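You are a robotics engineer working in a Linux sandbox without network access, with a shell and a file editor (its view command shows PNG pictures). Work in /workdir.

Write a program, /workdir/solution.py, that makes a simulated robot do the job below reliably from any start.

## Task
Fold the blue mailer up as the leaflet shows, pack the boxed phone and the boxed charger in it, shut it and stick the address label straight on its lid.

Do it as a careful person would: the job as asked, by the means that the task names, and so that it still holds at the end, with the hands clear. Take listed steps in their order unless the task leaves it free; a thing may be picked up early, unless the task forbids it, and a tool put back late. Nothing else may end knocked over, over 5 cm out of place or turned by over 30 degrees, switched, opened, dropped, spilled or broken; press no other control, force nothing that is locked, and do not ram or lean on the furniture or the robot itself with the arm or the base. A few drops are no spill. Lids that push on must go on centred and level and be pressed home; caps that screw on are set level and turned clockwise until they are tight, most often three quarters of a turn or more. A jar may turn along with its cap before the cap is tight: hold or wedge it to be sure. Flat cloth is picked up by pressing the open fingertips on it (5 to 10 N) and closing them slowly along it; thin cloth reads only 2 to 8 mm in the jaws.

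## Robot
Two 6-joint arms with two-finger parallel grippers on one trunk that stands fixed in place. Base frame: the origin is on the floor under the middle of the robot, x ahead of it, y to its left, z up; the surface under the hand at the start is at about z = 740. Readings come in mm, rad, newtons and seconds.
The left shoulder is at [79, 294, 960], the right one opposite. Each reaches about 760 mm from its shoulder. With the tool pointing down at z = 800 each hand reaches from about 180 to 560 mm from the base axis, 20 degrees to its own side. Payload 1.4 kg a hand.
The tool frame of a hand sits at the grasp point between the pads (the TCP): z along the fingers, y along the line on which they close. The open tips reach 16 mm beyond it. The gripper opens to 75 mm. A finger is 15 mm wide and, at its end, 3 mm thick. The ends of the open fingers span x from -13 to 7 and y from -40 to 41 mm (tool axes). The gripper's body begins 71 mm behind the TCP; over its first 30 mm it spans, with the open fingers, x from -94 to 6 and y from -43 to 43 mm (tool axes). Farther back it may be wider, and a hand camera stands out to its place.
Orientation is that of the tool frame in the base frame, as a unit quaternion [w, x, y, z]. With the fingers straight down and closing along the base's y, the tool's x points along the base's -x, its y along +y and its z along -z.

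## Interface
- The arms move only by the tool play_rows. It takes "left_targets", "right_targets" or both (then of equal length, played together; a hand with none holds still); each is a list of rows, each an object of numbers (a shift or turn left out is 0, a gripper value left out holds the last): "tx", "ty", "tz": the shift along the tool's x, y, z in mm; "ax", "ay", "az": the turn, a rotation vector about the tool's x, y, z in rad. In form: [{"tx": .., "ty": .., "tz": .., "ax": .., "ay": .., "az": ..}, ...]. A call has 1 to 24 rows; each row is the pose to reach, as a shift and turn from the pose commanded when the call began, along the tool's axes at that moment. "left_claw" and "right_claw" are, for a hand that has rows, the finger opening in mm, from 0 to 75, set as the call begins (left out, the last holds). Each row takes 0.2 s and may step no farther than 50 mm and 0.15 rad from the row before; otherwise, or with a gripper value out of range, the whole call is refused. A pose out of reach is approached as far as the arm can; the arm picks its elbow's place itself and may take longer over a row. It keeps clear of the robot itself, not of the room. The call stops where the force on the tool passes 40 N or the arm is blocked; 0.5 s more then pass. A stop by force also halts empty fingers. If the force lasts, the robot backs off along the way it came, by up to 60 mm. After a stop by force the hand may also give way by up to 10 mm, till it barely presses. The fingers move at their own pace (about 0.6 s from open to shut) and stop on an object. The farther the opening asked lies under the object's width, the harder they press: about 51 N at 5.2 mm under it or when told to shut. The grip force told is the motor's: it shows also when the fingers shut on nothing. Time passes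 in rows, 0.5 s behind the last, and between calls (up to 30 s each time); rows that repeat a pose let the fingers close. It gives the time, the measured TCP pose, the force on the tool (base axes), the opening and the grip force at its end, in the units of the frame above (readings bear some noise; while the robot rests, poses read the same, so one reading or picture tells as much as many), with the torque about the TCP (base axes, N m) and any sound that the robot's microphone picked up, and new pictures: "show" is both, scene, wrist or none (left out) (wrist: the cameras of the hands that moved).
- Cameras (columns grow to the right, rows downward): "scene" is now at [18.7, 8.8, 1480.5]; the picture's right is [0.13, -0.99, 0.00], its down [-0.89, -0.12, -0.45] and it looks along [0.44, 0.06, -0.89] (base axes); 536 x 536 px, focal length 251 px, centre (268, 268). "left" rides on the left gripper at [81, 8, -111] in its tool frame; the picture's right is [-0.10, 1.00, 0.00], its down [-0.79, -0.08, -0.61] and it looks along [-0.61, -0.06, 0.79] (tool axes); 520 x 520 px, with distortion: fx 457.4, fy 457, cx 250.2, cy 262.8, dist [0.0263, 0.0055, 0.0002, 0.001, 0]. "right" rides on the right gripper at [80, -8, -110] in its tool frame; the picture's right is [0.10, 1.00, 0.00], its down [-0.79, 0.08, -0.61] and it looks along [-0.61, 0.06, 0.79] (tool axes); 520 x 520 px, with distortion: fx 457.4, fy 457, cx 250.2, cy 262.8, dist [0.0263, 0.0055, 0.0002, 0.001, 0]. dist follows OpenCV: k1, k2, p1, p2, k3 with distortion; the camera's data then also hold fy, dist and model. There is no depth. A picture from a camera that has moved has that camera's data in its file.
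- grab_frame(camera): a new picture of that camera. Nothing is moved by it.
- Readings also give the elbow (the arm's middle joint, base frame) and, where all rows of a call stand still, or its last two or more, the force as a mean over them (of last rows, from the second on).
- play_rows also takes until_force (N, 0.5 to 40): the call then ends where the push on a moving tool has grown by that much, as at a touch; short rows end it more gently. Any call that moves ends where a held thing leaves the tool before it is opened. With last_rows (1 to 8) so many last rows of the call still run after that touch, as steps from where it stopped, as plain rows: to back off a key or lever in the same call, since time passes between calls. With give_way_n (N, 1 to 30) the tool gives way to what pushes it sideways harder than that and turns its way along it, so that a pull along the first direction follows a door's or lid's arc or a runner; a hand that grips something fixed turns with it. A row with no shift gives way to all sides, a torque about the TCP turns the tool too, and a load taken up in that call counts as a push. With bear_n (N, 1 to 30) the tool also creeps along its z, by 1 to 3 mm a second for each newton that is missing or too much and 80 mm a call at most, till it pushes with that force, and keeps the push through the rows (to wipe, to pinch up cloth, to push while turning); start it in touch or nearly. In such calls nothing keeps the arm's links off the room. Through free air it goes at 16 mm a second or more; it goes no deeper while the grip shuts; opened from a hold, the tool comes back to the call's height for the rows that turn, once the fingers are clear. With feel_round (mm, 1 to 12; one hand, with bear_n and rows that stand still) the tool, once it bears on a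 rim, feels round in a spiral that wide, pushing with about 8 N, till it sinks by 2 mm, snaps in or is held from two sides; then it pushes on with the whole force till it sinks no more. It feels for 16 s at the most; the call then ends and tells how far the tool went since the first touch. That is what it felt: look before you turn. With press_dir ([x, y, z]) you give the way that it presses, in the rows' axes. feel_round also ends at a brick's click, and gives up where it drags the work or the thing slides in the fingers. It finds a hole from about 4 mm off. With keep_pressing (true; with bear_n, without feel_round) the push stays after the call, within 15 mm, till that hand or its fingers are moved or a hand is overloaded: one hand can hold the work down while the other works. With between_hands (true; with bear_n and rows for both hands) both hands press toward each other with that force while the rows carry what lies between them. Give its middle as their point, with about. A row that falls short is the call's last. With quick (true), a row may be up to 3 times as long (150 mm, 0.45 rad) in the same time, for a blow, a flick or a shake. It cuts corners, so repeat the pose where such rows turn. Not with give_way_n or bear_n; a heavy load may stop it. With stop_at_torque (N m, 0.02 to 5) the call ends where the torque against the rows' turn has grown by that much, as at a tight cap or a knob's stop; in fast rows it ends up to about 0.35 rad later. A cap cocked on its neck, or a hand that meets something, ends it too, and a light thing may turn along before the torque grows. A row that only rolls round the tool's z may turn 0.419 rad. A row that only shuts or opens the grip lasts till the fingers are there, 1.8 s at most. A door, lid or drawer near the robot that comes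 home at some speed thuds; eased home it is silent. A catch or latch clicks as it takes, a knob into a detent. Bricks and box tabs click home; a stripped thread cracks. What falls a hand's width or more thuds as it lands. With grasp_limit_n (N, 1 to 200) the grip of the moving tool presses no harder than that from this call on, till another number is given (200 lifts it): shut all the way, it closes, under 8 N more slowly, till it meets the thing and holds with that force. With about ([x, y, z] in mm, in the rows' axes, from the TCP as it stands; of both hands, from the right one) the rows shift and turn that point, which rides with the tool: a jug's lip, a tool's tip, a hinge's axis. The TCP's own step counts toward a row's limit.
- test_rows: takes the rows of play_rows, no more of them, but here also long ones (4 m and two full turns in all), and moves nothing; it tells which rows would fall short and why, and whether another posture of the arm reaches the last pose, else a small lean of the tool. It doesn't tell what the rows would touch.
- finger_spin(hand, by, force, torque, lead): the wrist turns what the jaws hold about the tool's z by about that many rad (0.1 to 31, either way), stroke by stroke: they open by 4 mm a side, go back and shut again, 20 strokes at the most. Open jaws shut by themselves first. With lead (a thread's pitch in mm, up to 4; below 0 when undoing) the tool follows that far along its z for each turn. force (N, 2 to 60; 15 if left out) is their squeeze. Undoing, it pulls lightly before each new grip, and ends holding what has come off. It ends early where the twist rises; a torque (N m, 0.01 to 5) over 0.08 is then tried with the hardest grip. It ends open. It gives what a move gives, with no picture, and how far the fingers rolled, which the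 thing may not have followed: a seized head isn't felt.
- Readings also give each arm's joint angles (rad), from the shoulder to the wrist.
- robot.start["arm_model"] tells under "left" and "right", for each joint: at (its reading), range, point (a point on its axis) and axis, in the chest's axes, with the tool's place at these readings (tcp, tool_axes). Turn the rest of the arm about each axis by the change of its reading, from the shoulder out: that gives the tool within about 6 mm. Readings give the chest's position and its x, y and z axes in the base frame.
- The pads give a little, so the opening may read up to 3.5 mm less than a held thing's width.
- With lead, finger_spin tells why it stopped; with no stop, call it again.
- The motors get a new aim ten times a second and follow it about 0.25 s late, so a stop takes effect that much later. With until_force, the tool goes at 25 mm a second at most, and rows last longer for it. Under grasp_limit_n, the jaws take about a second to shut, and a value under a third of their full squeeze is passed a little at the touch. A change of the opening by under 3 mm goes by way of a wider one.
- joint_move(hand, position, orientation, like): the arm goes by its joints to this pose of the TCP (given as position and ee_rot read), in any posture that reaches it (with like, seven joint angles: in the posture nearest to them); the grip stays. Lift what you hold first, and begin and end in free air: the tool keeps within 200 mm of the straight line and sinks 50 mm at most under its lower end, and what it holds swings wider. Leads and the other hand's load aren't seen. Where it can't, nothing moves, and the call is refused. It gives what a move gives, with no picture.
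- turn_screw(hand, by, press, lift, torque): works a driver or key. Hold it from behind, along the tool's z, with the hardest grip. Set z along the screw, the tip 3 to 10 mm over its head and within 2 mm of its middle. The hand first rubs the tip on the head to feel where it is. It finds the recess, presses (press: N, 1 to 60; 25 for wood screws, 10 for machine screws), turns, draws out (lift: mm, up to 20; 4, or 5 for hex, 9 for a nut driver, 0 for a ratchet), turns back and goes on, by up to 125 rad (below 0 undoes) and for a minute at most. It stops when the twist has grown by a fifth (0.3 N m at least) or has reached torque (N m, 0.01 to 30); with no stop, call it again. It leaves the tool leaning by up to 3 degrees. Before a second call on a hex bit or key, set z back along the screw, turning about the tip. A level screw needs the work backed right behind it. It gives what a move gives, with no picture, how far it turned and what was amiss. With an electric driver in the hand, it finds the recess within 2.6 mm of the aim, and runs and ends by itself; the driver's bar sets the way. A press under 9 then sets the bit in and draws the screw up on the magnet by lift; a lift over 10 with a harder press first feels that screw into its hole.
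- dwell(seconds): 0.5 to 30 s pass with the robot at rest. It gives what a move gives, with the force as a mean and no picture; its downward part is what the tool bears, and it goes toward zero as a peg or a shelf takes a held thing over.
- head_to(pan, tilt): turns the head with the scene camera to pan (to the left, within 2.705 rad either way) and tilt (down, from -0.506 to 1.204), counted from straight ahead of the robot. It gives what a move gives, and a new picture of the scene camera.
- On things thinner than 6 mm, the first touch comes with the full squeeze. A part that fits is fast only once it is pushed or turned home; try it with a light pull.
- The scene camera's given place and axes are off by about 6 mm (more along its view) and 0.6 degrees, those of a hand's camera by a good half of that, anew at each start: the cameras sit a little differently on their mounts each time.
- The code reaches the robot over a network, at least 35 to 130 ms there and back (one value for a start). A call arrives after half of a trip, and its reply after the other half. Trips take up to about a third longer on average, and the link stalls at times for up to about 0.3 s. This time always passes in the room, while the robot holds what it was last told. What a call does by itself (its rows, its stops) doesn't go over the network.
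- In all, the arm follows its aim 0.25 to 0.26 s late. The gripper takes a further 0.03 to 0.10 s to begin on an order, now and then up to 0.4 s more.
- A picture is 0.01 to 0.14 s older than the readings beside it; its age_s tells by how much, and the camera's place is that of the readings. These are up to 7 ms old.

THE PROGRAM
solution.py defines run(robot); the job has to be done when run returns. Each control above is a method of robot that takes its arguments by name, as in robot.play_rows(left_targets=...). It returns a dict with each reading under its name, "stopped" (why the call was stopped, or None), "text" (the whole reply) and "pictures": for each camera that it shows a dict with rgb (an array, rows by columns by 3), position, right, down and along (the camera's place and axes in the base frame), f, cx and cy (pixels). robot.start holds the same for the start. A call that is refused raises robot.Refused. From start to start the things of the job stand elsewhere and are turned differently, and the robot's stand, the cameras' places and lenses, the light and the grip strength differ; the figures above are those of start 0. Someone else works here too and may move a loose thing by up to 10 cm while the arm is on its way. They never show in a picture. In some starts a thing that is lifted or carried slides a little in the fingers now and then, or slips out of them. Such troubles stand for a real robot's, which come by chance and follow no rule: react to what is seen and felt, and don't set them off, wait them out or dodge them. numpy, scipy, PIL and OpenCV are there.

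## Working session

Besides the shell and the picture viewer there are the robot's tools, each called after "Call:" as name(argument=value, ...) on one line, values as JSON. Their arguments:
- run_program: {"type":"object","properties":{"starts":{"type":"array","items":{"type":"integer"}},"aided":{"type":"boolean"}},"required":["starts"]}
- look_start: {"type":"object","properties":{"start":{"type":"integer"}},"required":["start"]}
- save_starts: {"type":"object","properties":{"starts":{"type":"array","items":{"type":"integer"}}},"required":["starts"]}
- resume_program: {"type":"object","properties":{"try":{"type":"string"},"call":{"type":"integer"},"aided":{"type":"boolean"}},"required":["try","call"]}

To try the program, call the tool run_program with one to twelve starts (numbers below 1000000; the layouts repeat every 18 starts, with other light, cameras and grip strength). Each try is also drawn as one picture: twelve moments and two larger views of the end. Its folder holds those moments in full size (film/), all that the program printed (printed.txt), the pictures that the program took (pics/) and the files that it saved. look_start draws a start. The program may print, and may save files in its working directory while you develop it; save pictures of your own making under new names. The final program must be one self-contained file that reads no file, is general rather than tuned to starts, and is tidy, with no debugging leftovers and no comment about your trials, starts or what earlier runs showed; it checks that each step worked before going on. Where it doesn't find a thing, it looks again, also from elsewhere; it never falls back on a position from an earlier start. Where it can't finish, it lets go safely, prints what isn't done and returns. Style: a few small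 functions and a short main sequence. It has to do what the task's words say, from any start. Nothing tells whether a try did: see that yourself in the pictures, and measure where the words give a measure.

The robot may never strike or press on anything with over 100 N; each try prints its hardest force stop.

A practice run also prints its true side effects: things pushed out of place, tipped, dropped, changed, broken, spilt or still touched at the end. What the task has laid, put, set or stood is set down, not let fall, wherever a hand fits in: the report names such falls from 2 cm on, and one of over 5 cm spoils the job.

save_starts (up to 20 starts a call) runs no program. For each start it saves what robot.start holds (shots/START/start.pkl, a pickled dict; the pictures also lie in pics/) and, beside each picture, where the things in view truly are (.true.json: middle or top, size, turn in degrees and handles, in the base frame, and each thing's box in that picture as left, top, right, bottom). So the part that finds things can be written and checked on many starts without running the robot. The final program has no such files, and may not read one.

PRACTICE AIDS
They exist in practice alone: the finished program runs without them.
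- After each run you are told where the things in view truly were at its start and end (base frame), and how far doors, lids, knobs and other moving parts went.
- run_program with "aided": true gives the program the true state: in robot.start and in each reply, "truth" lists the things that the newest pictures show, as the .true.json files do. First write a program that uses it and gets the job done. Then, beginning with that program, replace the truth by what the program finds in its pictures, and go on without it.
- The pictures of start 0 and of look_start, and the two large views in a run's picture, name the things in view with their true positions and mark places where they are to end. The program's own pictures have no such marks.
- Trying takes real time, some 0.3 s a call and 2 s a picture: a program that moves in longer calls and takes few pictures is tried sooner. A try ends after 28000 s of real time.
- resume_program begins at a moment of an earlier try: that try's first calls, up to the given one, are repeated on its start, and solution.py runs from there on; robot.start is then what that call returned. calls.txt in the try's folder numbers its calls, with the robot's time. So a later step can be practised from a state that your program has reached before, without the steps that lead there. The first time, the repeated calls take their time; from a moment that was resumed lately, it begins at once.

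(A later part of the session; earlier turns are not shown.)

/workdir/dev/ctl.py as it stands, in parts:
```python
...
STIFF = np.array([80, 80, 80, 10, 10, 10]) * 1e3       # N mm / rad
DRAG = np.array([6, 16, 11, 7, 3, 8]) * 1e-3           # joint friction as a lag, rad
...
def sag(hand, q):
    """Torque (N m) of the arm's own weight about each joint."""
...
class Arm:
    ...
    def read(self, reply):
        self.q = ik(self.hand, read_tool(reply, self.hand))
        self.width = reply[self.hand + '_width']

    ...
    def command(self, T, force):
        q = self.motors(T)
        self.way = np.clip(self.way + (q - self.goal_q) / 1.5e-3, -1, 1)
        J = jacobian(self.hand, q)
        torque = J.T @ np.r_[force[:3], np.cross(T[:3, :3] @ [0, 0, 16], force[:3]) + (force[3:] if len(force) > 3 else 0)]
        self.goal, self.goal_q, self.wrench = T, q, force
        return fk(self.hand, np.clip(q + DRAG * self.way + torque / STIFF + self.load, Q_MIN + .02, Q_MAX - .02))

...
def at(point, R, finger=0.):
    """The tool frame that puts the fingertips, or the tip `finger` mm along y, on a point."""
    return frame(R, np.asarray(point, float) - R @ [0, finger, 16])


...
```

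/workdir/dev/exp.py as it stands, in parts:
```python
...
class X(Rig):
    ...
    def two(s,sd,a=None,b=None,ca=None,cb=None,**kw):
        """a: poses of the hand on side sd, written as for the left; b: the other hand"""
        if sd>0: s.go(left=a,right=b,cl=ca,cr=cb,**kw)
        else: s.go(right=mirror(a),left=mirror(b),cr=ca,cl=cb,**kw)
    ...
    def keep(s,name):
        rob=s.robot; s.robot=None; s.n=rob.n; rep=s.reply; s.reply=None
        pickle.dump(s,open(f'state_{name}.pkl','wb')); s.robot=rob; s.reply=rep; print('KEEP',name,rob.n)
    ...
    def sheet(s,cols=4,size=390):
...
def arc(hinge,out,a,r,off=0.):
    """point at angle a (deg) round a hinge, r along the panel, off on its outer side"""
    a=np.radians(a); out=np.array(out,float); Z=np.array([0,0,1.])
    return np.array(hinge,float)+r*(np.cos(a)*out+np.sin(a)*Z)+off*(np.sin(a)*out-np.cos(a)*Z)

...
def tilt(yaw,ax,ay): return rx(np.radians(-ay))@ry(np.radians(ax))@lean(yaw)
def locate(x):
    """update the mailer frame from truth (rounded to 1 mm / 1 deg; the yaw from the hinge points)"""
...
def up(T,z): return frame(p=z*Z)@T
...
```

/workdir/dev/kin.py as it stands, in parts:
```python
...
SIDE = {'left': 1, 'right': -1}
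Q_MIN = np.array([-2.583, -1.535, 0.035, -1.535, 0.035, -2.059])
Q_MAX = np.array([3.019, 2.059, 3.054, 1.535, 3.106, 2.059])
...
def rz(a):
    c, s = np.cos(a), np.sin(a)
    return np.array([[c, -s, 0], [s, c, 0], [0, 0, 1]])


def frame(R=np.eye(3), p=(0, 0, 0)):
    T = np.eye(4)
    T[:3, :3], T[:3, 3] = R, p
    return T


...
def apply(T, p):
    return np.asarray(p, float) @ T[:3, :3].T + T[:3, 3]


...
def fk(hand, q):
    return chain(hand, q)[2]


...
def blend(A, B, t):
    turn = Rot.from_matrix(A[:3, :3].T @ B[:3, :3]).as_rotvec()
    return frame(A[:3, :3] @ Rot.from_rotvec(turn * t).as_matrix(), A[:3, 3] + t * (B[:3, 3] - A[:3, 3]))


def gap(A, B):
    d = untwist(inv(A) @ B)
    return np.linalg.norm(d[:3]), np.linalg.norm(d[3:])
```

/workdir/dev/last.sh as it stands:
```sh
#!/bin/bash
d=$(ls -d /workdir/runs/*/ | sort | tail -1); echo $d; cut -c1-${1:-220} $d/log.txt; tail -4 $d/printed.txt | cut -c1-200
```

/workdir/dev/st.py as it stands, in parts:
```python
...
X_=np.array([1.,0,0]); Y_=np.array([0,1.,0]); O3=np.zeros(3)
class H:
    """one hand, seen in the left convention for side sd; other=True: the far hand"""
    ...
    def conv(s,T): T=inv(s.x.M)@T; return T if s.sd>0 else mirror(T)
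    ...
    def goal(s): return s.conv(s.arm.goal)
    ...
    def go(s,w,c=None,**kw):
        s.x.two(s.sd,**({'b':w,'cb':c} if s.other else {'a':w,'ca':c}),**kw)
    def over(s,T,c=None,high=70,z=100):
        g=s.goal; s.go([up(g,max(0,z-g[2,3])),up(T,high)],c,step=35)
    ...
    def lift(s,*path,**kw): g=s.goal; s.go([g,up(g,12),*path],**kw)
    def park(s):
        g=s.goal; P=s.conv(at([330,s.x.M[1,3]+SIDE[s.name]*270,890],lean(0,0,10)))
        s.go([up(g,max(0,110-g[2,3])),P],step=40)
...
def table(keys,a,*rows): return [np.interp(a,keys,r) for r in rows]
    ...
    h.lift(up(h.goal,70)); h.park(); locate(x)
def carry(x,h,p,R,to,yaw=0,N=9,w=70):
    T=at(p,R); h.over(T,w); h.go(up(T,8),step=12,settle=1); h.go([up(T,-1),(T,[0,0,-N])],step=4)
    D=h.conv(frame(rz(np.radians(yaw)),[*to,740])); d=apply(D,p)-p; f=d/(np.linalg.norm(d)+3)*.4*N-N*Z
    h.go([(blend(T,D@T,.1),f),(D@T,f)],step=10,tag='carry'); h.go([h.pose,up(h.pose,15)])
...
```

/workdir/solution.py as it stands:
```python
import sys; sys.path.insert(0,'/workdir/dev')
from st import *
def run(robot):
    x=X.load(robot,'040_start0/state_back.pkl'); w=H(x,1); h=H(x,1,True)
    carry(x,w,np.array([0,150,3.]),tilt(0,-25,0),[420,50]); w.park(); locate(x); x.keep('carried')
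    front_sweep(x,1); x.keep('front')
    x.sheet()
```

```bash
cd /workdir; cat > dev/servo.py <<'E'
import sys,glob,pickle; sys.path.insert(0,'/workdir/dev')
from ctl import *
np.set_printoptions(precision=1,suppress=True,linewidth=200)
def load(pat='/workdir/runs/*/servo.pkl'):
    D=[]
    for p in sorted(glob.glob(pat)):
        f=open(p,'rb')
        while 1:
            try: d=pickle.load(f); d['run']=p.split('/')[-2]; D.append(d)
            except EOFError: break
    return D
if __name__=='__main__':
    D=load(); G=[]
    for d in D:
        a,b=gap(fk(d['h'],d['path'][-1]),fk(d['h'],d['q'])); G.append((a,b,d['run'],d['n'],d['h'],(d['path'][-1]-d['q'])*1e3,d['wrench'][:3]))
    for g in sorted(G,key=lambda g:-g[0])[:16]:
        if g[2][:3]!='037': print('%.0f %.2f'%g[:2],*g[2:])
    print()
    for g in sorted(G,key=lambda g:-g[1])[:16]:
        if g[2][:3]!='037': print('%.0f %.2f'%g[:2],*g[2:])
    print()
    for h in SIDE:
      for j in range(6):
        A,b=[],[]
        for d in D:
            if d['h']!=h or d['run'][:3]=='037' or np.abs(d['wrench']).max()>0 or fk(h,d['q'])[2,3]<790: continue
            P=np.array(d['path']); dq=np.diff(P[:,j]); 
            if len(dq)<2 or abs(d['q'][j]-d['q0'][j])<.03 or abs(dq[-2:].sum())<.02 or dq[-1]*dq[-2]<=0: continue
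            s=np.sign(dq[-1]); g=sag(h,d['q'])[j]; A.append([s,1,g,s*abs(g),dq[-1]]); b.append((P[-1,j]-d['q'][j])*1e3)
        A,b=np.array(A),np.array(b); o=f'{h} {j} n{len(b)}'
        for k in (1,2,3,4,5):
            x=np.linalg.lstsq(A[:,:k],b,rcond=None)[0]; o+=f' | {x} {np.median(np.abs(A[:,:k]@x-b))*1.5:.1f}'
        print(o)
E
sed -i 's/if g\[2\]\[:3\]!=.037.: print/print/; s/D=load(); G=\[\]/D=[d for d in load() if d["run"][:3]!="037"]; G=[]/' dev/servo.py; python3 dev/servo.py
```

```text
165 0.53 041_start0 68 right [ -0.1 121.8  81.  311.8  45.1  38.6] [0. 0. 0.]
133 0.46 039_start0 52 left [ 31.7  83.   80.5 289.   29.7 -53.6] [0. 0. 0.]
104 0.31 035_start0 21 right [   1.2  114.6   59.4  117.8 -119.    41.7] [  0.   0. -18.]
91 0.30 039_start0 51 left [ 22.6  67.1  55.6 176.8  31.7 -33.3] [ -2.2  -1.2 -14.5]
90 0.31 040_start0 48 left [ 15.2  96.3  69.6  93.2 173.   -7.7] [ -5.5  -0.1 -22. ]
81 0.28 040_start0 47 left [ 15.7  83.7  66.3  84.9 155.2  -8.4] [ -5.5  -0.1 -20. ]
79 0.22 039_start0 22 right [-12.8 126.8  56.6  37.2 -30.5  -6.8] [  0.   0. -22.]
67 0.19 036_start0 22 right [ -9.7 111.9  38.6  40.2 -24.3  -8.1] [  0.   0. -18.]
67 0.19 038_start0 22 right [-10.7 109.3  43.1  34.4 -25.9  -8.5] [  0.   0. -18.]
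66 0.22 039_start0 37 right [ -1.2  80.5  56.   40.8 119.1   7.1] [  0.   0. -22.]
64 0.21 039_start0 41 right [  6.5  82.5  52.5  45.1 100.7   5.9] [  0.   0. -22.]
64 0.21 039_start0 33 right [  0.1  82.7  50.3  44.6 105.4  10.1] [  0.   0. -22.]
64 0.21 039_start0 50 left [ 22.1  49.1  42.6 110.3  34.8  -8.9] [  0.2  -2.2 -12.9]
62 0.22 040_start0 46 left [ 15.7  54.3  54.6  83.8 103.7  -8.5] [ -5.   -0.1 -14. ]
50 0.15 039_start0 49 left [23.1 42.5 42.9 56.2 51.5 -0.8] [-0.3 -1.2 -9.3]
49 0.12 036_start0 38 left [  11.7   88.    40.5 -146.4  118.8   34.6] [-0.5  0.  -7.3]

165 0.53 041_start0 68 right [ -0.1 121.8  81.  311.8  45.1  38.6] [0. 0. 0.]
133 0.46 039_start0 52 left [ 31.7  83.   80.5 289.   29.7 -53.6] [0. 0. 0.]
90 0.31 040_start0 48 left [ 15.2  96.3  69.6  93.2 173.   -7.7] [ -5.5  -0.1 -22. ]
104 0.31 035_start0 21 right [   1.2  114.6   59.4  117.8 -119.    41.7] [  0.   0. -18.]
91 0.30 039_start0 51 left [ 22.6  67.1  55.6 176.8  31.7 -33.3] [ -2.2  -1.2 -14.5]
81 0.28 040_start0 47 left [ 15.7  83.7  66.3  84.9 155.2  -8.4] [ -5.5  -0.1 -20. ]
79 0.22 039_start0 22 right [-12.8 126.8  56.6  37.2 -30.5  -6.8] [  0.   0. -22.]
62 0.22 040_start0 46 left [ 15.7  54.3  54.6  83.8 103.7  -8.5] [ -5.   -0.1 -14. ]
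66 0.22 039_start0 37 right [ -1.2  80.5  56.   40.8 119.1   7.1] [  0.   0. -22.]
64 0.21 039_start0 33 right [  0.1  82.7  50.3  44.6 105.4  10.1] [  0.   0. -22.]
64 0.21 039_start0 41 right [  6.5  82.5  52.5  45.1 100.7   5.9] [  0.   0. -22.]
64 0.21 039_start0 50 left [ 22.1  49.1  42.6 110.3  34.8  -8.9] [  0.2  -2.2 -12.9]
67 0.19 036_start0 22 right [ -9.7 111.9  38.6  40.2 -24.3  -8.1] [  0.   0. -18.]
67 0.19 038_start0 22 right [-10.7 109.3  43.1  34.4 -25.9  -8.5] [  0.   0. -18.]
50 0.15 039_start0 49 left [23.1 42.5 42.9 56.2 51.5 -0.8] [-0.3 -1.2 -9.3]
40 0.13 041_start0 60 left [-0.3 34.5 27.7 66.8 -4.5  4.2] [ 0.  0. -9.]

left 0 n19 | [7.1] 5.4 | [ 7.  -0.5] 4.9 | [ 7.  -0.5  0. ] 4.9 | [ 7.  -0.5  0.   0. ] 4.9 | [ 4.9  0.2  0.   0.  60.5] 4.6
left 1 n22 | [12.4] 3.8 | [12.5 -0.6] 4.7 | [15.1  6.4 -0.9] 4.9 | [-204.6  225.9  -46.6   45.7] 4.8 | [-73.4  91.4 -18.7  17.7  56.8] 4.4
left 2 n20 | [11.3] 9.1 | [11.6  0.6] 9.7 | [ 10.4  48.3 -10.2] 9.1 | [-107.    22.4   -4.    25.1] 6.1 | [-108.3   21.5   -3.8   25.5   -4.4] 6.5
left 3 n24 | [7.1] 10.3 | [ 3.6 -7.1] 10.9 | [  8.5 -12.2  28.2] 15.8 | [  9.  -12.   24.1  -4.8] 15.4 | [ 11.5 -10.6  26.   -0.7 -51. ] 14.6
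left 4 n19 | [7.3] 3.5 | [ 7.5 -2.8] 3.9 | [ 7.  -2.2 -4.9] 4.7 | [ 4.  -0.1 -3.1 25.8] 4.5 | [  6.5   0.9  -8.1  23.1 -63.9] 5.3
left 5 n23 | [5.6] 4.8 | [5.7 2.6] 3.4 | [  5.8   1.6 -33.9] 3.1 | [  6.7   1.5 -31.7 -26. ] 3.4 | [  5.2   1.2 -42.6 -31.   34. ] 3.5
right 0 n10 | [5.8] 2.0 | [ 5.8 -0.4] 2.0 | [ 5.8 -0.4  0. ] 2.0 | [ 5.8 -0.4  0.   0. ] 2.0 | [  6.8  -0.4   0.    0.  -33.7] 0.9
right 1 n14 | [12.2] 5.2 | [12.4 -1.1] 4.2 | [11.9 -7.7  0.9] 3.6 | [ -2.3 -19.    2.2   1.8] 4.1 | [ -4.8 -15.4   1.8   2.   25.3] 3.2
right 2 n10 | [14.4] 7.7 | [13.7 -1. ] 7.4 | [ 16.7  49.5 -11.6] 6.5 | [4056.7 4088.6 -885.7 -874.4] 3.9 | [4361.2 4379.1 -948.3 -939.6  -52.8] 4.5
right 3 n14 | [5.3] 4.6 | [5.1 1.7] 2.7 | [5.9 0.9 4.1] 2.6 | [  7.5   0.7  -5.  -13.7] 2.2 | [  4.1  -0.8  -5.3 -15.4  92.7] 2.9
right 4 n4 | [2.4] 15.2 | [ 6.9 -9. ] 13.8 | [  1.3  -8.1 -88.8] 10.1 | [ -11.3  -12.8 1096.3 1290.9] 0.0 | [ -12.6  -12.6 1093.9 1292.    34.1] 0.0
right 5 n12 | [7.5] 3.7 | [ 5.6 -3. ] 4.2 | [  6.1  -3.4 111.9] 2.6 | [  5.8  -3.1 281.  199.6] 3.5 | [  9.9  -1.5  92.1 112.6 -62.5] 2.5
```

```bash
cd /workdir; python3 - <<'E'
s=open('dev/ctl.py').read()
s=s.replace("""        return fk(self.hand, np.clip(q + DRAG * self.way + torque / STIFF + self.load, Q_MIN + .02, Q_MAX - .02))""",
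"""        shift, turn = gap(fk(self.hand, q), fk(self.hand, q + torque / STIFF))
        give = torque / STIFF / max(1, shift / 92, turn / .3)
        return fk(self.hand, np.clip(q + DRAG * self.way + give, Q_MIN + .02, Q_MAX - .02))""")
open('dev/ctl.py','w').write(s)
s=open('dev/st.py').read()
a=s.index("def carry(")
s=s[:a]+"""def carry(x,h,p,R,to,yaw=0,N=9,w=60):
    T=at(p,R); h.over(T,w); h.go(up(T,8),step=12,settle=1); h.go([up(T,-1),(T,[0,0,-N])],step=4)
    D=h.conv(frame(rz(np.radians(yaw)),[*to,740])); d=apply(D,p)-p; f=d/(np.linalg.norm(d)+3)*.4*N-N*Z; G=D@T
    h.go([(blend(T,G,.1),f),(G,f)],step=10,tag='carry'); e=(apply(G,[0,0,16])-h.tip)*[1,1,0]
    h.go((frame(p=e)@G,f),step=4,tag='carry'); h.go([h.pose,up(h.pose,15)])
FT=np.array([[10,66,25,6,-75,-28,10,11,1],[20,66,25,6,-75,-28,10,11,4.5],[40,64,25,6,-75,-30,14,8,4],[60,58,30,6,-65,-30,20,6,2],[90,54,42,6,-35,-30,30,5,0],[115,53,52,5,-10,-30,36,3.5,-2],[135,53,60,4,5,-28,38,1.5,-3]])
def FW(a,f=1.):
    r,y,off,yaw,ax,ay,fx,fz=table(FT[:,0],a,*FT[:,1:].T)
    return (at(arc([-51.6,y,1.5],-X_,a,r,off),tilt(yaw,ax,ay)),f*np.array([fx,0,fz]))
def front_sweep(x,sd):
    w,h=H(x,sd),H(x,sd,True)
    T=at([22,0,5],tilt(105,-8,-35)); h.over(frame(p=[-40,0,0])@T,0); h.go([frame(p=[-25,0,25])@T,up(T,8)],step=12,settle=1); h.go([up(T,-1),(T,[0,0,-20])],step=4,tag='pin')
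    A=frame(p=[-10,0,0])@FW(10)[0]; w.over(frame(p=[0,30,0])@A,0,high=50); w.go(A,step=15,settle=1)
    x.two(sd,[FW(10,.2),FW(10),FW(20),FW(40)],[(T,[0,0,-20]),(T,[-4,0,-20])],step=4,tag='F40',show='both')
    x.two(sd,[FW(60),FW(90)],[(T,[-2,0,-20]),(T,[0,0,-20])],step=7,tag='F90',show='both')
    w.go([FW(115),FW(135)],step=7,tag='F135',show='both')
    for F in ([3,0,-7],[5,0,-14],[5.5,0,-18]):
        w.go((at(w.tip,w.goal[:3,:3]),F),step=7,tag='press')
    w.go([w.pose,FW(115,0),FW(90,0),frame(p=[-25,0,0])@FW(90)[0]],step=12,tag='back'); w.park()
    h.lift(frame(p=[-15,-20,80])@T); h.park(); locate(x)
"""
open('dev/st.py','w').write(s)
E
sed -i 's/np.array(\[0,150,3.\]),tilt(0,-25,0),\[420,50\]/np.array([0,192,3.]),tilt(0,0,0),[425,55],w=56/' solution.py
```

```text
(no output)
```

Call:
resume_program(try="040_start0", call=56, aided=true)

```text
start 0: the program ran to its end; ended at 181 s after 27 calls; force stops 0; side effects: none; picture: runs/042_start0/film.png
truly, at the start (base frame, mm): blue mailer middle [376.0, 36.0, 741.0], turned -86.0 degrees; boxed phone middle [547.0, -158.0, 749.0], turned 46.0 degrees; blue mailer inside top [380.0, 37.0, 743.0], turned -86.0 degrees; boxed charger middle [366.0, -279.0, 750.0], turned 77.0 degrees; address label middle [414.0, 384.0, 815.0], turned -90.0 degrees; blue mailer left wall top middle [363.0, 196.0, 741.0], turned to -0.0 degrees (shut 90.0, open 0.0); blue mailer left outer wall middle [366.0, 161.0, 741.0], turned to -0.0 degrees (shut 90.0, open 0.0); blue mailer left inner wall middle [360.0, 229.0, 741.0], turned to -0.0 degrees (shut 90.0, open 0.0); blue mailer left front ear middle [286.0, 142.0, 741.0], turned to -0.0 degrees (shut 90.0, open 0.0); blue mailer left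 back ear middle [448.0, 155.0, 741.0], turned to 0.0 degrees (shut 90.0, open 0.0); blue mailer front wall middle [293.0, 30.0, 741.0], turned to 0.0 degrees (shut 90.0, open 0.0); blue mailer right front ear middle [303.0, -82.0, 741.0], turned to -0.0 degrees (shut 90.0, open 0.0); blue mailer back wall middle [459.0, 43.0, 741.0], turned to -0.0 degrees (shut 90.0, open 0.0); blue mailer left lid wing middle [531.0, 154.0, 741.0], turned to 0.0 degrees (shut 90.0, open 0.0); label feeder middle [457.0, 384.0, 777.0], turned -90.0 degrees; blue mailer right inner wall middle [391.0, -157.0, 741.0], turned to -0.0 degrees (shut 90.0, open 0.0)
truly, at the end (base frame, mm): blue mailer middle [411.0, 49.0, 741.0], turned -98.0 degrees; boxed phone middle [547.0, -158.0, 749.0], turned 46.0 degrees; blue mailer inside top [415.0, 48.0, 743.0], turned -98.0 degrees; boxed charger middle [366.0, -279.0, 750.0], turned 77.0 degrees; address label middle [414.0, 384.0, 815.0], turned -90.0 degrees; blue mailer right inner wall middle [385.0, -143.0, 742.0], turned to 0.3 degrees (shut 90.0, open 0.0); label feeder middle [457.0, 384.0, 777.0], turned -90.0 degrees; blue mailer right wall top middle [390.0, -110.0, 742.0], turned to -0.0 degrees (shut 90.0, open 0.0); blue mailer left inner wall middle [438.0, 241.0, 742.0], turned to 0.2 degrees (shut 90.0, open 0.0); blue mailer right lid wing middle [468.0, -65.0, 853.0], turned to 0.0 degrees (shut 90.0, open 0.0); blue mailer left front ear middle [348.0, 171.0, 752.0], turned to 0.0 degrees (shut 90.0, open 0.0); blue mailer left wall top middle [433.0, 207.0, 742.0], turned to -0.2 degrees (shut 90.0, open 0.0); blue mailer right front ear middle [318.0, -52.0, 753.0], turned to 1.0 degrees (shut 90.0, open 0.0);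 blue mailer right outer wall middle [395.0, -75.0, 742.0], turned to 0.3 degrees (shut 90.0, open 0.0); blue mailer right back ear middle [459.0, -70.0, 770.0], turned to -17.3 degrees (shut 90.0, open 0.0); blue mailer left outer wall middle [428.0, 173.0, 742.0], turned to 0.4 degrees (shut 90.0, open 0.0)
truly, parts that move: blue mailer left wall top turns from 90 (shut) to 0 (open) degrees: -0 at the start, -0.2 to -0 on the way, -0.2 at the end; blue mailer left outer wall turns from 90 (shut) to 0 (open) degrees: -0 at the start, -0 to 0.4 on the way, 0.4 at the end; blue mailer left inner wall turns from 90 (shut) to 0 (open) degrees: -0 at the start, -0 to 0.2 on the way, 0.2 at the end; blue mailer left front ear turns from 90 (shut) to 0 (open) degrees: -0 at the start, -0 to -0 on the way, 0 at the end; blue mailer left back ear turns from 90 (shut) to 0 (open) degrees: 0 at the start, -17.4 to 0 on the way, -17.3 at the end; blue mailer front wall turns from 90 (shut) to 0 (open) degrees: 0 at the start, 0 to 21.2 on the way, 21.2 at the end; blue mailer right front ear turns from 90 (shut) to 0 (open) degrees: -0 at the start, -0 to 1.3 on the way, 1 at the end; blue mailer back wall turns from 90 (shut) to 0 (open) degrees: -0 at the start, -0 to 87.8 on the way, 79.7 at the end
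```

```bash
cd /workdir; dev/last.sh
```

```text
/workdir/runs/042_start0/
 61 carry      l [ 37.1 214.4   3.1] e[-9.2 -1.3  0.1] f[ 3.8  1.8 -9.7] w56 r13 | M[391, 52, 742] -4 t0 F=10 B=82 lbe=-17 
 62 carry      l [ 44.3 217.    3.3] e[-11.3   0.1   0.3] f[ 4.   1.6 -9.6] w56 r13 | M[396, 54, 741] -5 t0 F=10 B=82 lbe=-17 
    located 65 [396.3  54. ] -5.0 M[396, 54, 742] -5 t0 lbe=-17
KEEP carried 65
 69 pin        r [20.9 -2.   4.3] e[-1.1 -2.  -0.7] f[ -1.1  -0.2 -11.3] w0 r10 | M[396, 54, 741] -5 t0 F=10 B=81 rfe=1 lbe=-17 rbe=-17 
 73 F40        l [-57.1   9.2  77.3] e[ 47.3 -15.8  39.3] f[ 1.3 -0.4 -0.4] w0 r3 r [23.  -7.5  4.2] e[ 1.  -7.5 -0.8] f[ -2.9   0.4 -10.9] w0 r9 | M[411, 49, 741] -8 t0 F=21 B=80 rfe=1 lbe=-17 rbe=-17 fing~body:4
 74 F90        l [-24.9  41.1  75.2] e[32.7 -0.9 19.7] f[-0.3  0.2  0.5] w0 r4 r [24.7 -8.3  3.7] e[ 2.7 -8.3 -1.3] f[ -0.4   0.9 -13.5] w0 r13 | M[411, 49, 741] -8 t0 F=21 B=80 rfe=1 lbe=-17 rbe=-17 fing~fing:18
 75 F135       l [-14.9  68.2  31.9] e[ 2.   8.2 -9.9] f[-1.   0.6  0.8] w0 r2 | M[411, 49, 741] -8 t0 F=21 B=80 rfe=1 lbe=-17 rbe=-17 
 76 press      l [-14.7  81.9  14.5] e[  0.3  13.6 -17.4] f[-0.7  1.2  0.5] w0 r4 | M[411, 49, 741] -8 t0 F=21 B=80 rfe=1 lbe=-17 rbe=-17 
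 77 press      l [-14.9  88.4   6.2] e[-0.2  6.5 -8.3] f[ 1.4  2.9 -6.1] w0 r13 | M[411, 49, 741] -8 t0 F=21 B=80 rfe=1 lbe=-17 rbe=-17 
 78 press      l [-9.4 90.7  5.2] e[ 5.5  2.3 -1. ] f[  3.8   1.2 -15.8] w0 r17 | M[411, 49, 741] -8 t0 F=21 B=80 rfe=1 lbe=-17 rbe=-17 
 79 back       l [-83.8  41.9  56. ] e[-1.2 -0.1  0.5] f[ 1.3 -0.8 -2.5] w0 r5 | M[411, 49, 741] -8 t0 F=21 B=80 rfe=1 lbe=-17 rbe=-17 
    located 83 [411.3  48.7] -8.0 M[411, 49, 741] -8 t0 rfe=1 rbe=-17
KEEP front 83
```

```bash
cd /workdir; python3 - <<'E'
s=open('dev/st.py').read()
s=s.replace("FT=np.array([[10,66,25,6,-75,-28,10,11,1],[20,66,25,6,-75,-28,10,11,4.5],[40,64,25,6,-75,-30,14,8,4],[60,58,30,6,-65,-30,20,6,2],[90,54,42,6,-35,-30,30,5,0]",
"FT=np.array([[10,65,24,10,-75,-28,10,5,-.5],[20,64,24,11,-75,-28,10,5,0],[40,62,24,10,-75,-30,14,5,1.5],[60,56,30,7,-65,-30,20,5,1.5],[90,54,42,6,-35,-30,30,4.5,0]")
s=s.replace("T=at([22,0,5],tilt(105,-8,-35))","T=at([22,-12,3],tilt(100,-6,-24))").replace("[FW(10,.2),FW(10),FW(20),FW(40)],[(T,[0,0,-20]),(T,[-4,0,-20])],step=4,tag='F40',show='both')","[FW(10,.2),FW(10)],step=4,tag='F10'); x.two(sd,[FW(20)],step=4,tag='F20'); x.two(sd,[FW(40)],step=4,tag='F40',show='both')")
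s=s.replace("x.two(sd,[FW(60),FW(90)],[(T,[-2,0,-20]),(T,[0,0,-20])],","x.two(sd,[FW(60),FW(90)],")
open('dev/st.py','w').write(s)
E
sed -i 's/np.array(\[0,192,3.\]),tilt(0,0,0),\[425,55\],w=56/np.array([-14,0,3.]),tilt(-90,0,0),[420,55],w=60/' solution.py
```

```text
(no output)
```

Call:
resume_program(try="040_start0", call=56, aided=true)

```text
start 0: the program ran to its end; ended at 188 s after 29 calls; force stops 0; side effects: none; picture: runs/043_start0/film.png
truly, at the start (base frame, mm): blue mailer middle [376.0, 36.0, 741.0], turned -86.0 degrees; boxed phone middle [547.0, -158.0, 749.0], turned 46.0 degrees; blue mailer inside top [380.0, 37.0, 743.0], turned -86.0 degrees; boxed charger middle [366.0, -279.0, 750.0], turned 77.0 degrees; address label middle [414.0, 384.0, 815.0], turned -90.0 degrees; blue mailer left wall top middle [363.0, 196.0, 741.0], turned to -0.0 degrees (shut 90.0, open 0.0); blue mailer left outer wall middle [366.0, 161.0, 741.0], turned to -0.0 degrees (shut 90.0, open 0.0); blue mailer left inner wall middle [360.0, 229.0, 741.0], turned to -0.0 degrees (shut 90.0, open 0.0); blue mailer left front ear middle [286.0, 142.0, 741.0], turned to -0.0 degrees (shut 90.0, open 0.0); blue mailer left back ear middle [448.0, 155.0, 741.0], turned to 0.0 degrees (shut 90.0, open 0.0); blue mailer front wall middle [293.0, 30.0, 741.0], turned to 0.0 degrees (shut 90.0, open 0.0); blue mailer right front ear middle [303.0, -82.0, 741.0], turned to -0.0 degrees (shut 90.0, open 0.0); blue mailer back wall middle [459.0, 43.0, 741.0], turned to -0.0 degrees (shut 90.0, open 0.0); blue mailer left lid wing middle [531.0, 154.0, 741.0], turned to 0.0 degrees (shut 90.0, open 0.0); label feeder middle [457.0, 384.0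, 777.0], turned -90.0 degrees; blue mailer right inner wall middle [391.0, -157.0, 741.0], turned to -0.0 degrees (shut 90.0, open 0.0)
truly, at the end (base frame, mm): blue mailer middle [417.0, 48.0, 741.0], turned -90.0 degrees; boxed phone middle [547.0, -158.0, 749.0], turned 46.0 degrees; blue mailer inside top [421.0, 48.0, 743.0], turned -90.0 degrees; boxed charger middle [366.0, -279.0, 750.0], turned 77.0 degrees; address label middle [414.0, 384.0, 815.0], turned -90.0 degrees; label feeder middle [457.0, 384.0, 777.0], turned -90.0 degrees; blue mailer left inner wall middle [416.0, 241.0, 742.0], turned to 0.0 degrees (shut 90.0, open 0.0); blue mailer right inner wall middle [417.0, -146.0, 742.0], turned to 0.3 degrees (shut 90.0, open 0.0); blue mailer left front ear middle [357.0, 160.0, 771.0], turned to -10.7 degrees (shut 90.0, open 0.0); blue mailer right front ear middle [358.0, -65.0, 771.0], turned to -10.7 degrees (shut 90.0, open 0.0); blue mailer left wall top middle [416.0, 207.0, 742.0], turned to 0.0 degrees (shut 90.0, open 0.0); blue mailer right wall top middle [417.0, -112.0, 742.0], turned to 0.0 degrees (shut 90.0, open 0.0); blue mailer left outer wall middle [416.0, 173.0, 742.0], turned to 0.0 degrees (shut 90.0, open 0.0); blue mailer left lid wing middle [486.0, 153.0, 853.0], turned to 0.0 degrees (shut 90.0, open 0.0); blue mailer right lid wing middle [487.0, -57.0, 853.0], turned to 0.0 degrees (shut 90.0, open 0.0); blue mailer right outer wall middle [417.0, -77.0, 742.0], turned to 0.0 degrees (shut 90.0, open 0.0)
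truly, parts that move: blue mailer left wall top turns from 90 (shut) to 0 (open) degrees: -0 at the start, -0 to -0 on the way, 0 at the end; blue mailer left outer wall turns from 90 (shut) to 0 (open) degrees: -0 at the start, -0 to 0.2 on the way, 0 at the end; blue mailer left inner wall turns from 90 (shut) to 0 (open) degrees: -0 at the start, -0 to -0 on the way, 0 at the end; blue mailer left front ear turns from 90 (shut) to 0 (open) degrees: -0 at the start, -22.1 to -0 on the way, -10.7 at the end; blue mailer left back ear turns from 90 (shut) to 0 (open) degrees: 0 at the start, -17.4 to 0 on the way, -17.3 at the end; blue mailer front wall turns from 90 (shut) to 0 (open) degrees: 0 at the start, 0 to 145.3 on the way, 84.3 at the end; blue mailer right front ear turns from 90 (shut) to 0 (open) degrees: -0 at the start, -22.1 to 1.3 on the way, -10.7 at the end; blue mailer back wall turns from 90 (shut) to 0 (open) degrees: -0 at the start, -0 to 85.1 on the way, 80.5 at the end
```

```bash
cd /workdir; dev/last.sh
```

```text
/workdir/runs/043_start0/
 61 carry      l [28.2 19.1  2.7] e[ 0.9 -4.5 -0.3] f[ 2.9  2.2 -9.9] w60 r11 | M[413, 45, 741] 1 t0 F=10 B=81 rfe=1 lbe=-17 rbe=-17 l.fing~back:0 l.fing~lid:0 l.body~lid:0
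 62 carry      l [30.9 21.6  2.9] e[ 4.5 -6.6 -0.1] f[ 2.6  2.4 -8.6] w60 r9 | M[416, 47, 741] 1 t0 F=10 B=80 rfe=1 lbe=-17 rbe=-17 l.fing~back:0 l.fing~lid:0 l.body~lid:0
    located 65 [415.7  47.3] 1.0 M[416, 47, 741] 1 t0 rfe=1
KEEP carried 65
 69 pin        r [ 20.4 -14.    3.6] e[-1.6 -2.   0.6] f[ -0.2   0.2 -16.1] w0 r15 | M[416, 47, 741] 1 t0 F=10 B=80 rfe=1 lbe=-17 rbe=-17 r.body~lid:3
 73 F10        l [-112.9   24.     4.7] e[4.5 0.  1.8] f[ 4.7 -0.4 -1.1] w0 r7 | M[416, 47, 741] 1 t0 F=9 B=80 rfe=1 lbe=-17 rbe=-17 r.body~lid:3
 74 F20        l [-110.4   24.3   15.9] e[5.1 0.3 2.9] f[ 3.5 -0.   0.5] w0 r6 | M[416, 47, 741] 1 t0 F=21 B=80 rfe=1 lbe=-17 rbe=-17 r.body~lid:3
 75 F40        l [-97.8  23.2  38. ] e[ 7.7 -0.8  4.3] f[ 3.2 -0.   2.1] w0 r6 | M[416, 47, 742] 1 t1 F=42 B=80 rfe=1 lbe=-17 rbe=-17 r.body~lid:3
 76 F90        l [-42.4  37.7  68. ] e[15.2 -4.3 12.5] f[ 3.  -0.3 -1.7] w0 r7 | M[416, 48, 741] 0 t0 F=96 B=80 rfe=1 lbe=-17 rbe=-17 fing~body:4 r.body~lid:3
 77 F135       l [-6.3 53.7 51. ] e[10.6 -6.3  9.2] f[ 0.1  1.9 -3.1] w0 r7 | M[417, 48, 741] 0 t0 F=132 B=80 lbe=-17 rbe=-17 r.body~lid:3
 78 press      l [-3.2 56.4 47.8] e[ 3.1  2.7 -3.2] f[ 1.4  0.8 -5.3] w0 r2 | M[417, 48, 741] 0 t0 F=135 B=80 lfe=-2 rfe=-2 lbe=-17 rbe=-17 r.body~lid:3
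 79 press      l [-1.1 56.6 43.1] e[ 2.1  0.2 -4.7] f[ 0.7  5.2 -6.1] w0 r14 | M[417, 48, 741] 0 t0 F=140 B=80 lfe=-9 rfe=-9 lbe=-17 rbe=-17 r.body~lid:3
 80 press      l [ 2.  57.3 37.6] e[ 3.1  0.8 -5.5] f[  1.4   5.  -10. ] w0 r15 | M[417, 48, 741] 0 t0 F=145 B=80 lfe=-22 rfe=-22 lbe=-17 rbe=-17 r.body~lid:3
 81 back       l [-85.   43.   55.8] e[-2.4  1.   0.3] f[ 1.2 -0.9 -2.4] w0 r6 | M[417, 48, 741] 0 t0 F=84 B=80 lfe=-11 rfe=-11 lbe=-17 rbe=-17 r.body~lid:3
    located 85 [416.7  47.7] 0.0 M[417, 48, 741] 0 t0 lfe=-11 rfe=-11
KEEP front 85
```

```bash
cd /workdir
python3 - <<'E'
s=open('dev/st.py').read()
s=s.replace("[40,62,24,10,-75,-30,14,5,1.5],[60,56,30,7,-65,-30,20,5,1.5],[90,54,42,6,-35,-30,30,4.5,0],[115,53,52,5,-10,-30,36,3.5,-2],[135,53,60,4,5,-28,38,1.5,-3]",
"[40,60,24,11,-75,-30,14,4,1.2],[60,52,30,8,-65,-30,20,3.5,1],[90,47,42,6,-35,-30,30,3,-.5],[115,48,52,5,-10,-30,36,2,-2],[135,52,60,4,5,-28,38,1,-3]")
s+='''
def ear_path(end,wall=86,top=165,z=13):
    """end: -1 front, +1 back"""
    P=[]
    for e in (-32,-15,10,35,60,85,110,130,150,top):
        a=np.radians(e); d=np.array([-end*np.sin(a),np.cos(a),0]); n=np.array([-end*np.cos(a),-np.sin(a),0])
        p=np.array([end*(51.6+z/np.tan(np.radians(wall))),90,z])+np.interp(e,[0,90,165],[33,31,33])*d-6*n
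        ax=np.interp(e,[0,60,130],[-8,-4,5] if end<0 else [12,-5,-20]); f=np.interp(e,[-15,10,60,165],[0,1.5,1.5,1.2])
        P.append((at(p,tilt(80,ax,30)),f*n))
    return P
def ear(x,sd,end):
    w=H(x,sd); P=ear_path(end); A=P[0][0]
    w.go([up(w.goal,max(0,70-w.goal[2,3])),frame(p=[0,45,60])@A,frame(p=[0,35,12])@A],0,step=30); w.go(A,step=12,settle=1,tag='start',show='both')
    w.go(P[1:6],step=8,tag='e85',show='both'); w.go(P[6:],step=6,tag='e165',show='both')
    G=P[-1][0]; w.go([G,frame(p=[-end*15,-5,10])@G,frame(p=[-end*22,-5,75])@G,frame(p=[-end*22,110,80])@G],step=20,tag='off',show='scene')
'''
open('dev/st.py','w').write(s)
E
cat > solution.py <<'E'
import sys; sys.path.insert(0,'/workdir/dev')
from st import *
def run(robot):
    x=X.load(robot,'043_start0/state_front.pkl'); w=H(x,1); h=H(x,1,True); locate(x)
    T=at([5,-30,3],tilt(100,-6,-22)); h.over(frame(p=[-15,0,0])@T,0,high=80); h.go(up(T,8),step=12,settle=1); h.go([up(T,-1),(T,[0,0,-20])],step=4,tag='pin'); x.keep('pin')
    ear(x,1,-1); ear(x,1,1); w.park(); x.keep('ears')
    x.sheet()
E
```

```text
(no output)
```

Call:
resume_program(try="043_start0", call=85, aided=true)

```text
start 0: the program crashed; ended at 194 s after 4 calls; force stops 1, the hardest at 40 N; side effects: none; picture: runs/044_start0/film.png
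truly, at the start (base frame, mm): blue mailer middle [376.0, 36.0, 741.0], turned -86.0 degrees; boxed phone middle [547.0, -158.0, 749.0], turned 46.0 degrees; blue mailer inside top [380.0, 37.0, 743.0], turned -86.0 degrees; boxed charger middle [366.0, -279.0, 750.0], turned 77.0 degrees; address label middle [414.0, 384.0, 815.0], turned -90.0 degrees; blue mailer left wall top middle [363.0, 196.0, 741.0], turned to -0.0 degrees (shut 90.0, open 0.0); blue mailer left outer wall middle [366.0, 161.0, 741.0], turned to -0.0 degrees (shut 90.0, open 0.0); blue mailer left inner wall middle [360.0, 229.0, 741.0], turned to -0.0 degrees (shut 90.0, open 0.0); blue mailer left front ear middle [286.0, 142.0, 741.0], turned to -0.0 degrees (shut 90.0, open 0.0); blue mailer left back ear middle [448.0, 155.0, 741.0], turned to 0.0 degrees (shut 90.0, open 0.0); blue mailer front wall middle [293.0, 30.0, 741.0], turned to 0.0 degrees (shut 90.0, open 0.0); blue mailer right front ear middle [303.0, -82.0, 741.0], turned to -0.0 degrees (shut 90.0, open 0.0); blue mailer back wall middle [459.0, 43.0, 741.0], turned to -0.0 degrees (shut 90.0, open 0.0); blue mailer left lid wing middle [531.0, 154.0, 741.0], turned to 0.0 degrees (shut 90.0, open 0.0); label feeder middle [457.0, 384.0, 777.0], turned -90.0 degrees; blue mailer right inner wall middle [391.0, -157.0, 741.0], turned to -0.0 degrees (shut 90.0, open 0.0)
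truly, at the end (base frame, mm): blue mailer middle [426.0, 48.0, 741.0], turned -90.0 degrees; boxed phone middle [547.0, -158.0, 749.0], turned 46.0 degrees; blue mailer inside top [430.0, 48.0, 743.0], turned -90.0 degrees; boxed charger middle [366.0, -279.0, 750.0], turned 77.0 degrees; address label middle [414.0, 384.0, 815.0], turned -90.0 degrees; blue mailer lid middle [496.0, 48.0, 853.0], turned to 0.3 degrees (shut 90.0, open 0.0); blue mailer back wall middle [482.0, 48.0, 773.0], turned to 80.5 degrees (shut 90.0, open 0.0); blue mailer tuck flap middle [508.0, 48.0, 930.0], turned to 0.5 degrees (shut 90.0, open 0.0); blue mailer right lid wing middle [495.0, -57.0, 853.0], turned to 0.0 degrees (shut 90.0, open 0.0); blue mailer left lid wing middle [496.0, 153.0, 853.0], turned to 0.0 degrees (shut 90.0, open 0.0); blue mailer right back ear middle [488.0, -64.0, 770.0], turned to -17.3 degrees (shut 90.0, open 0.0); blue mailer left back ear middle [490.0, 159.0, 770.0], turned to -17.3 degrees (shut 90.0, open 0.0); blue mailer front wall middle [344.0, 49.0, 749.0], turned to 13.8 degrees (shut 90.0, open 0.0); blue mailer right outer wall middle [425.0, -77.0, 742.0], turned to 0.0 degrees (shut 90.0, open 0.0); blue mailer left outer wall middle [427.0, 173.0, 742.0], turned to 0.0 degrees (shut 90.0, open 0.0); blue mailer right front ear middle [344.0, -63.0, 749.0], turned to 1.1 degrees (shut 90.0, open 0.0)
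truly, parts that move: blue mailer left wall top turns from 90 (shut) to 0 (open) degrees: -0 at the start, -0 to -0 on the way, 0 at the end; blue mailer left outer wall turns from 90 (shut) to 0 (open) degrees: -0 at the start, -0 to 0.1 on the way, 0 at the end; blue mailer left inner wall turns from 90 (shut) to 0 (open) degrees: -0 at the start, -0 to -0 on the way, 0 at the end; blue mailer left front ear turns from 90 (shut) to 0 (open) degrees: -0 at the start, -0 to -0 on the way, 0 at the end; blue mailer left back ear turns from 90 (shut) to 0 (open) degrees: 0 at the start, -17.4 to 0 on the way, -17.3 at the end; blue mailer front wall turns from 90 (shut) to 0 (open) degrees: 0 at the start, 0 to 21.8 on the way, 13.8 at the end; blue mailer right front ear turns from 90 (shut) to 0 (open) degrees: -0 at the start, -0 to 1.3 on the way, 1.1 at the end; blue mailer back wall turns from 90 (shut) to 0 (open) degrees: -0 at the start, -0 to 85.1 on the way, 80.5 at the end
Traceback (most recent call last):
  File "solution.py", line 5, in run
    T=at([5,-30,3],tilt(100,-6,-22)); h.over(frame(p=[-15,0,0])@T,0,high=80); h.go(up(T,8),step=12,settle=1); h.go([up(T,-1),(T,[0,0,-20])],step=4,tag='pin'); x.keep('pin')
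                                                                              ~~~~^^^^^^^^^^^^^^^^^^^^^^^^^^
  File "/workdir/dev/st.py", line 16, in go
    s.x.two(s.sd,**({'b':w,'cb':c} if s.other else {'a':w,'ca':c}),**kw)
    ~~~~~~~^^^^^^^^^^^^^^^^^^^^^^^^^^^^^^^^^^^^^^^^^^^^^^^^^^^^^^^^^^^^^
  File "/workdir/dev/exp.py", line 65, in two
    if sd>0: s.go(left=a,right=b,cl=ca,cr=cb,**kw)
             ~~~~^^^^^^^^^^^^^^^^^^^^^^^^^^^^^^^^^
  File "/workdir/dev/exp.py", line 61, in go
    s.move(P,claw={h:c for h,c in (('left',cl),('right',cr)) if c is not None},**kw)
    ~~~~~~^^^^^^^^^^^^^^^^^^^^^^^^^^^^^^^^^^^^^^^^^^^^^^^^^^^^^^^^^^^^^^^^^^^^^^^^^^
  File "/workdir/dev/ctl.py", line 144, in move
    self.play({hand: [self.arms[hand].mend()] for hand in paths}, show=show if k == settle - 1 else 'none')
    ~~~~~~~~~^^^^^^^^^^^^^^^^^^^^^^^^^^^^^^^^^^^^^^^^^^^^^^^^^^^^^^^^^^^^^^^^^^^^^^^^^^^^^^^^^^^^^^^^^^^^^^
  File "/workdir/dev/exp.py", line 28, in play
    Rig.play(s,aims,**o)
    ~~~~~~~~^^^^^^^^^^^^
  File "/workdir/dev/ctl.py", line 110, in play
    self.reply = self.robot.play_rows(**rows, **options)
                 ~~~~~~~~~~~~~~~~~~~~^^^^^^^^^^^^^^^^^^^
  File "/workdir/dev/exp.py", line 12, in f
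    r=getattr(s.r,name)(**kw); s.n+=1
Refused: row 1 steps farther than a row can; nothing moved
```

```bash
cd /workdir; dev/last.sh
```

```text
/workdir/runs/044_start0/
    located 86 [425.7  48.3] 0.0 M[426, 48, 741] 0 t0 rfe=1
           ~~~~~~~~~~~~^^
Refused: row 1 steps farther than a row can; nothing moved
```

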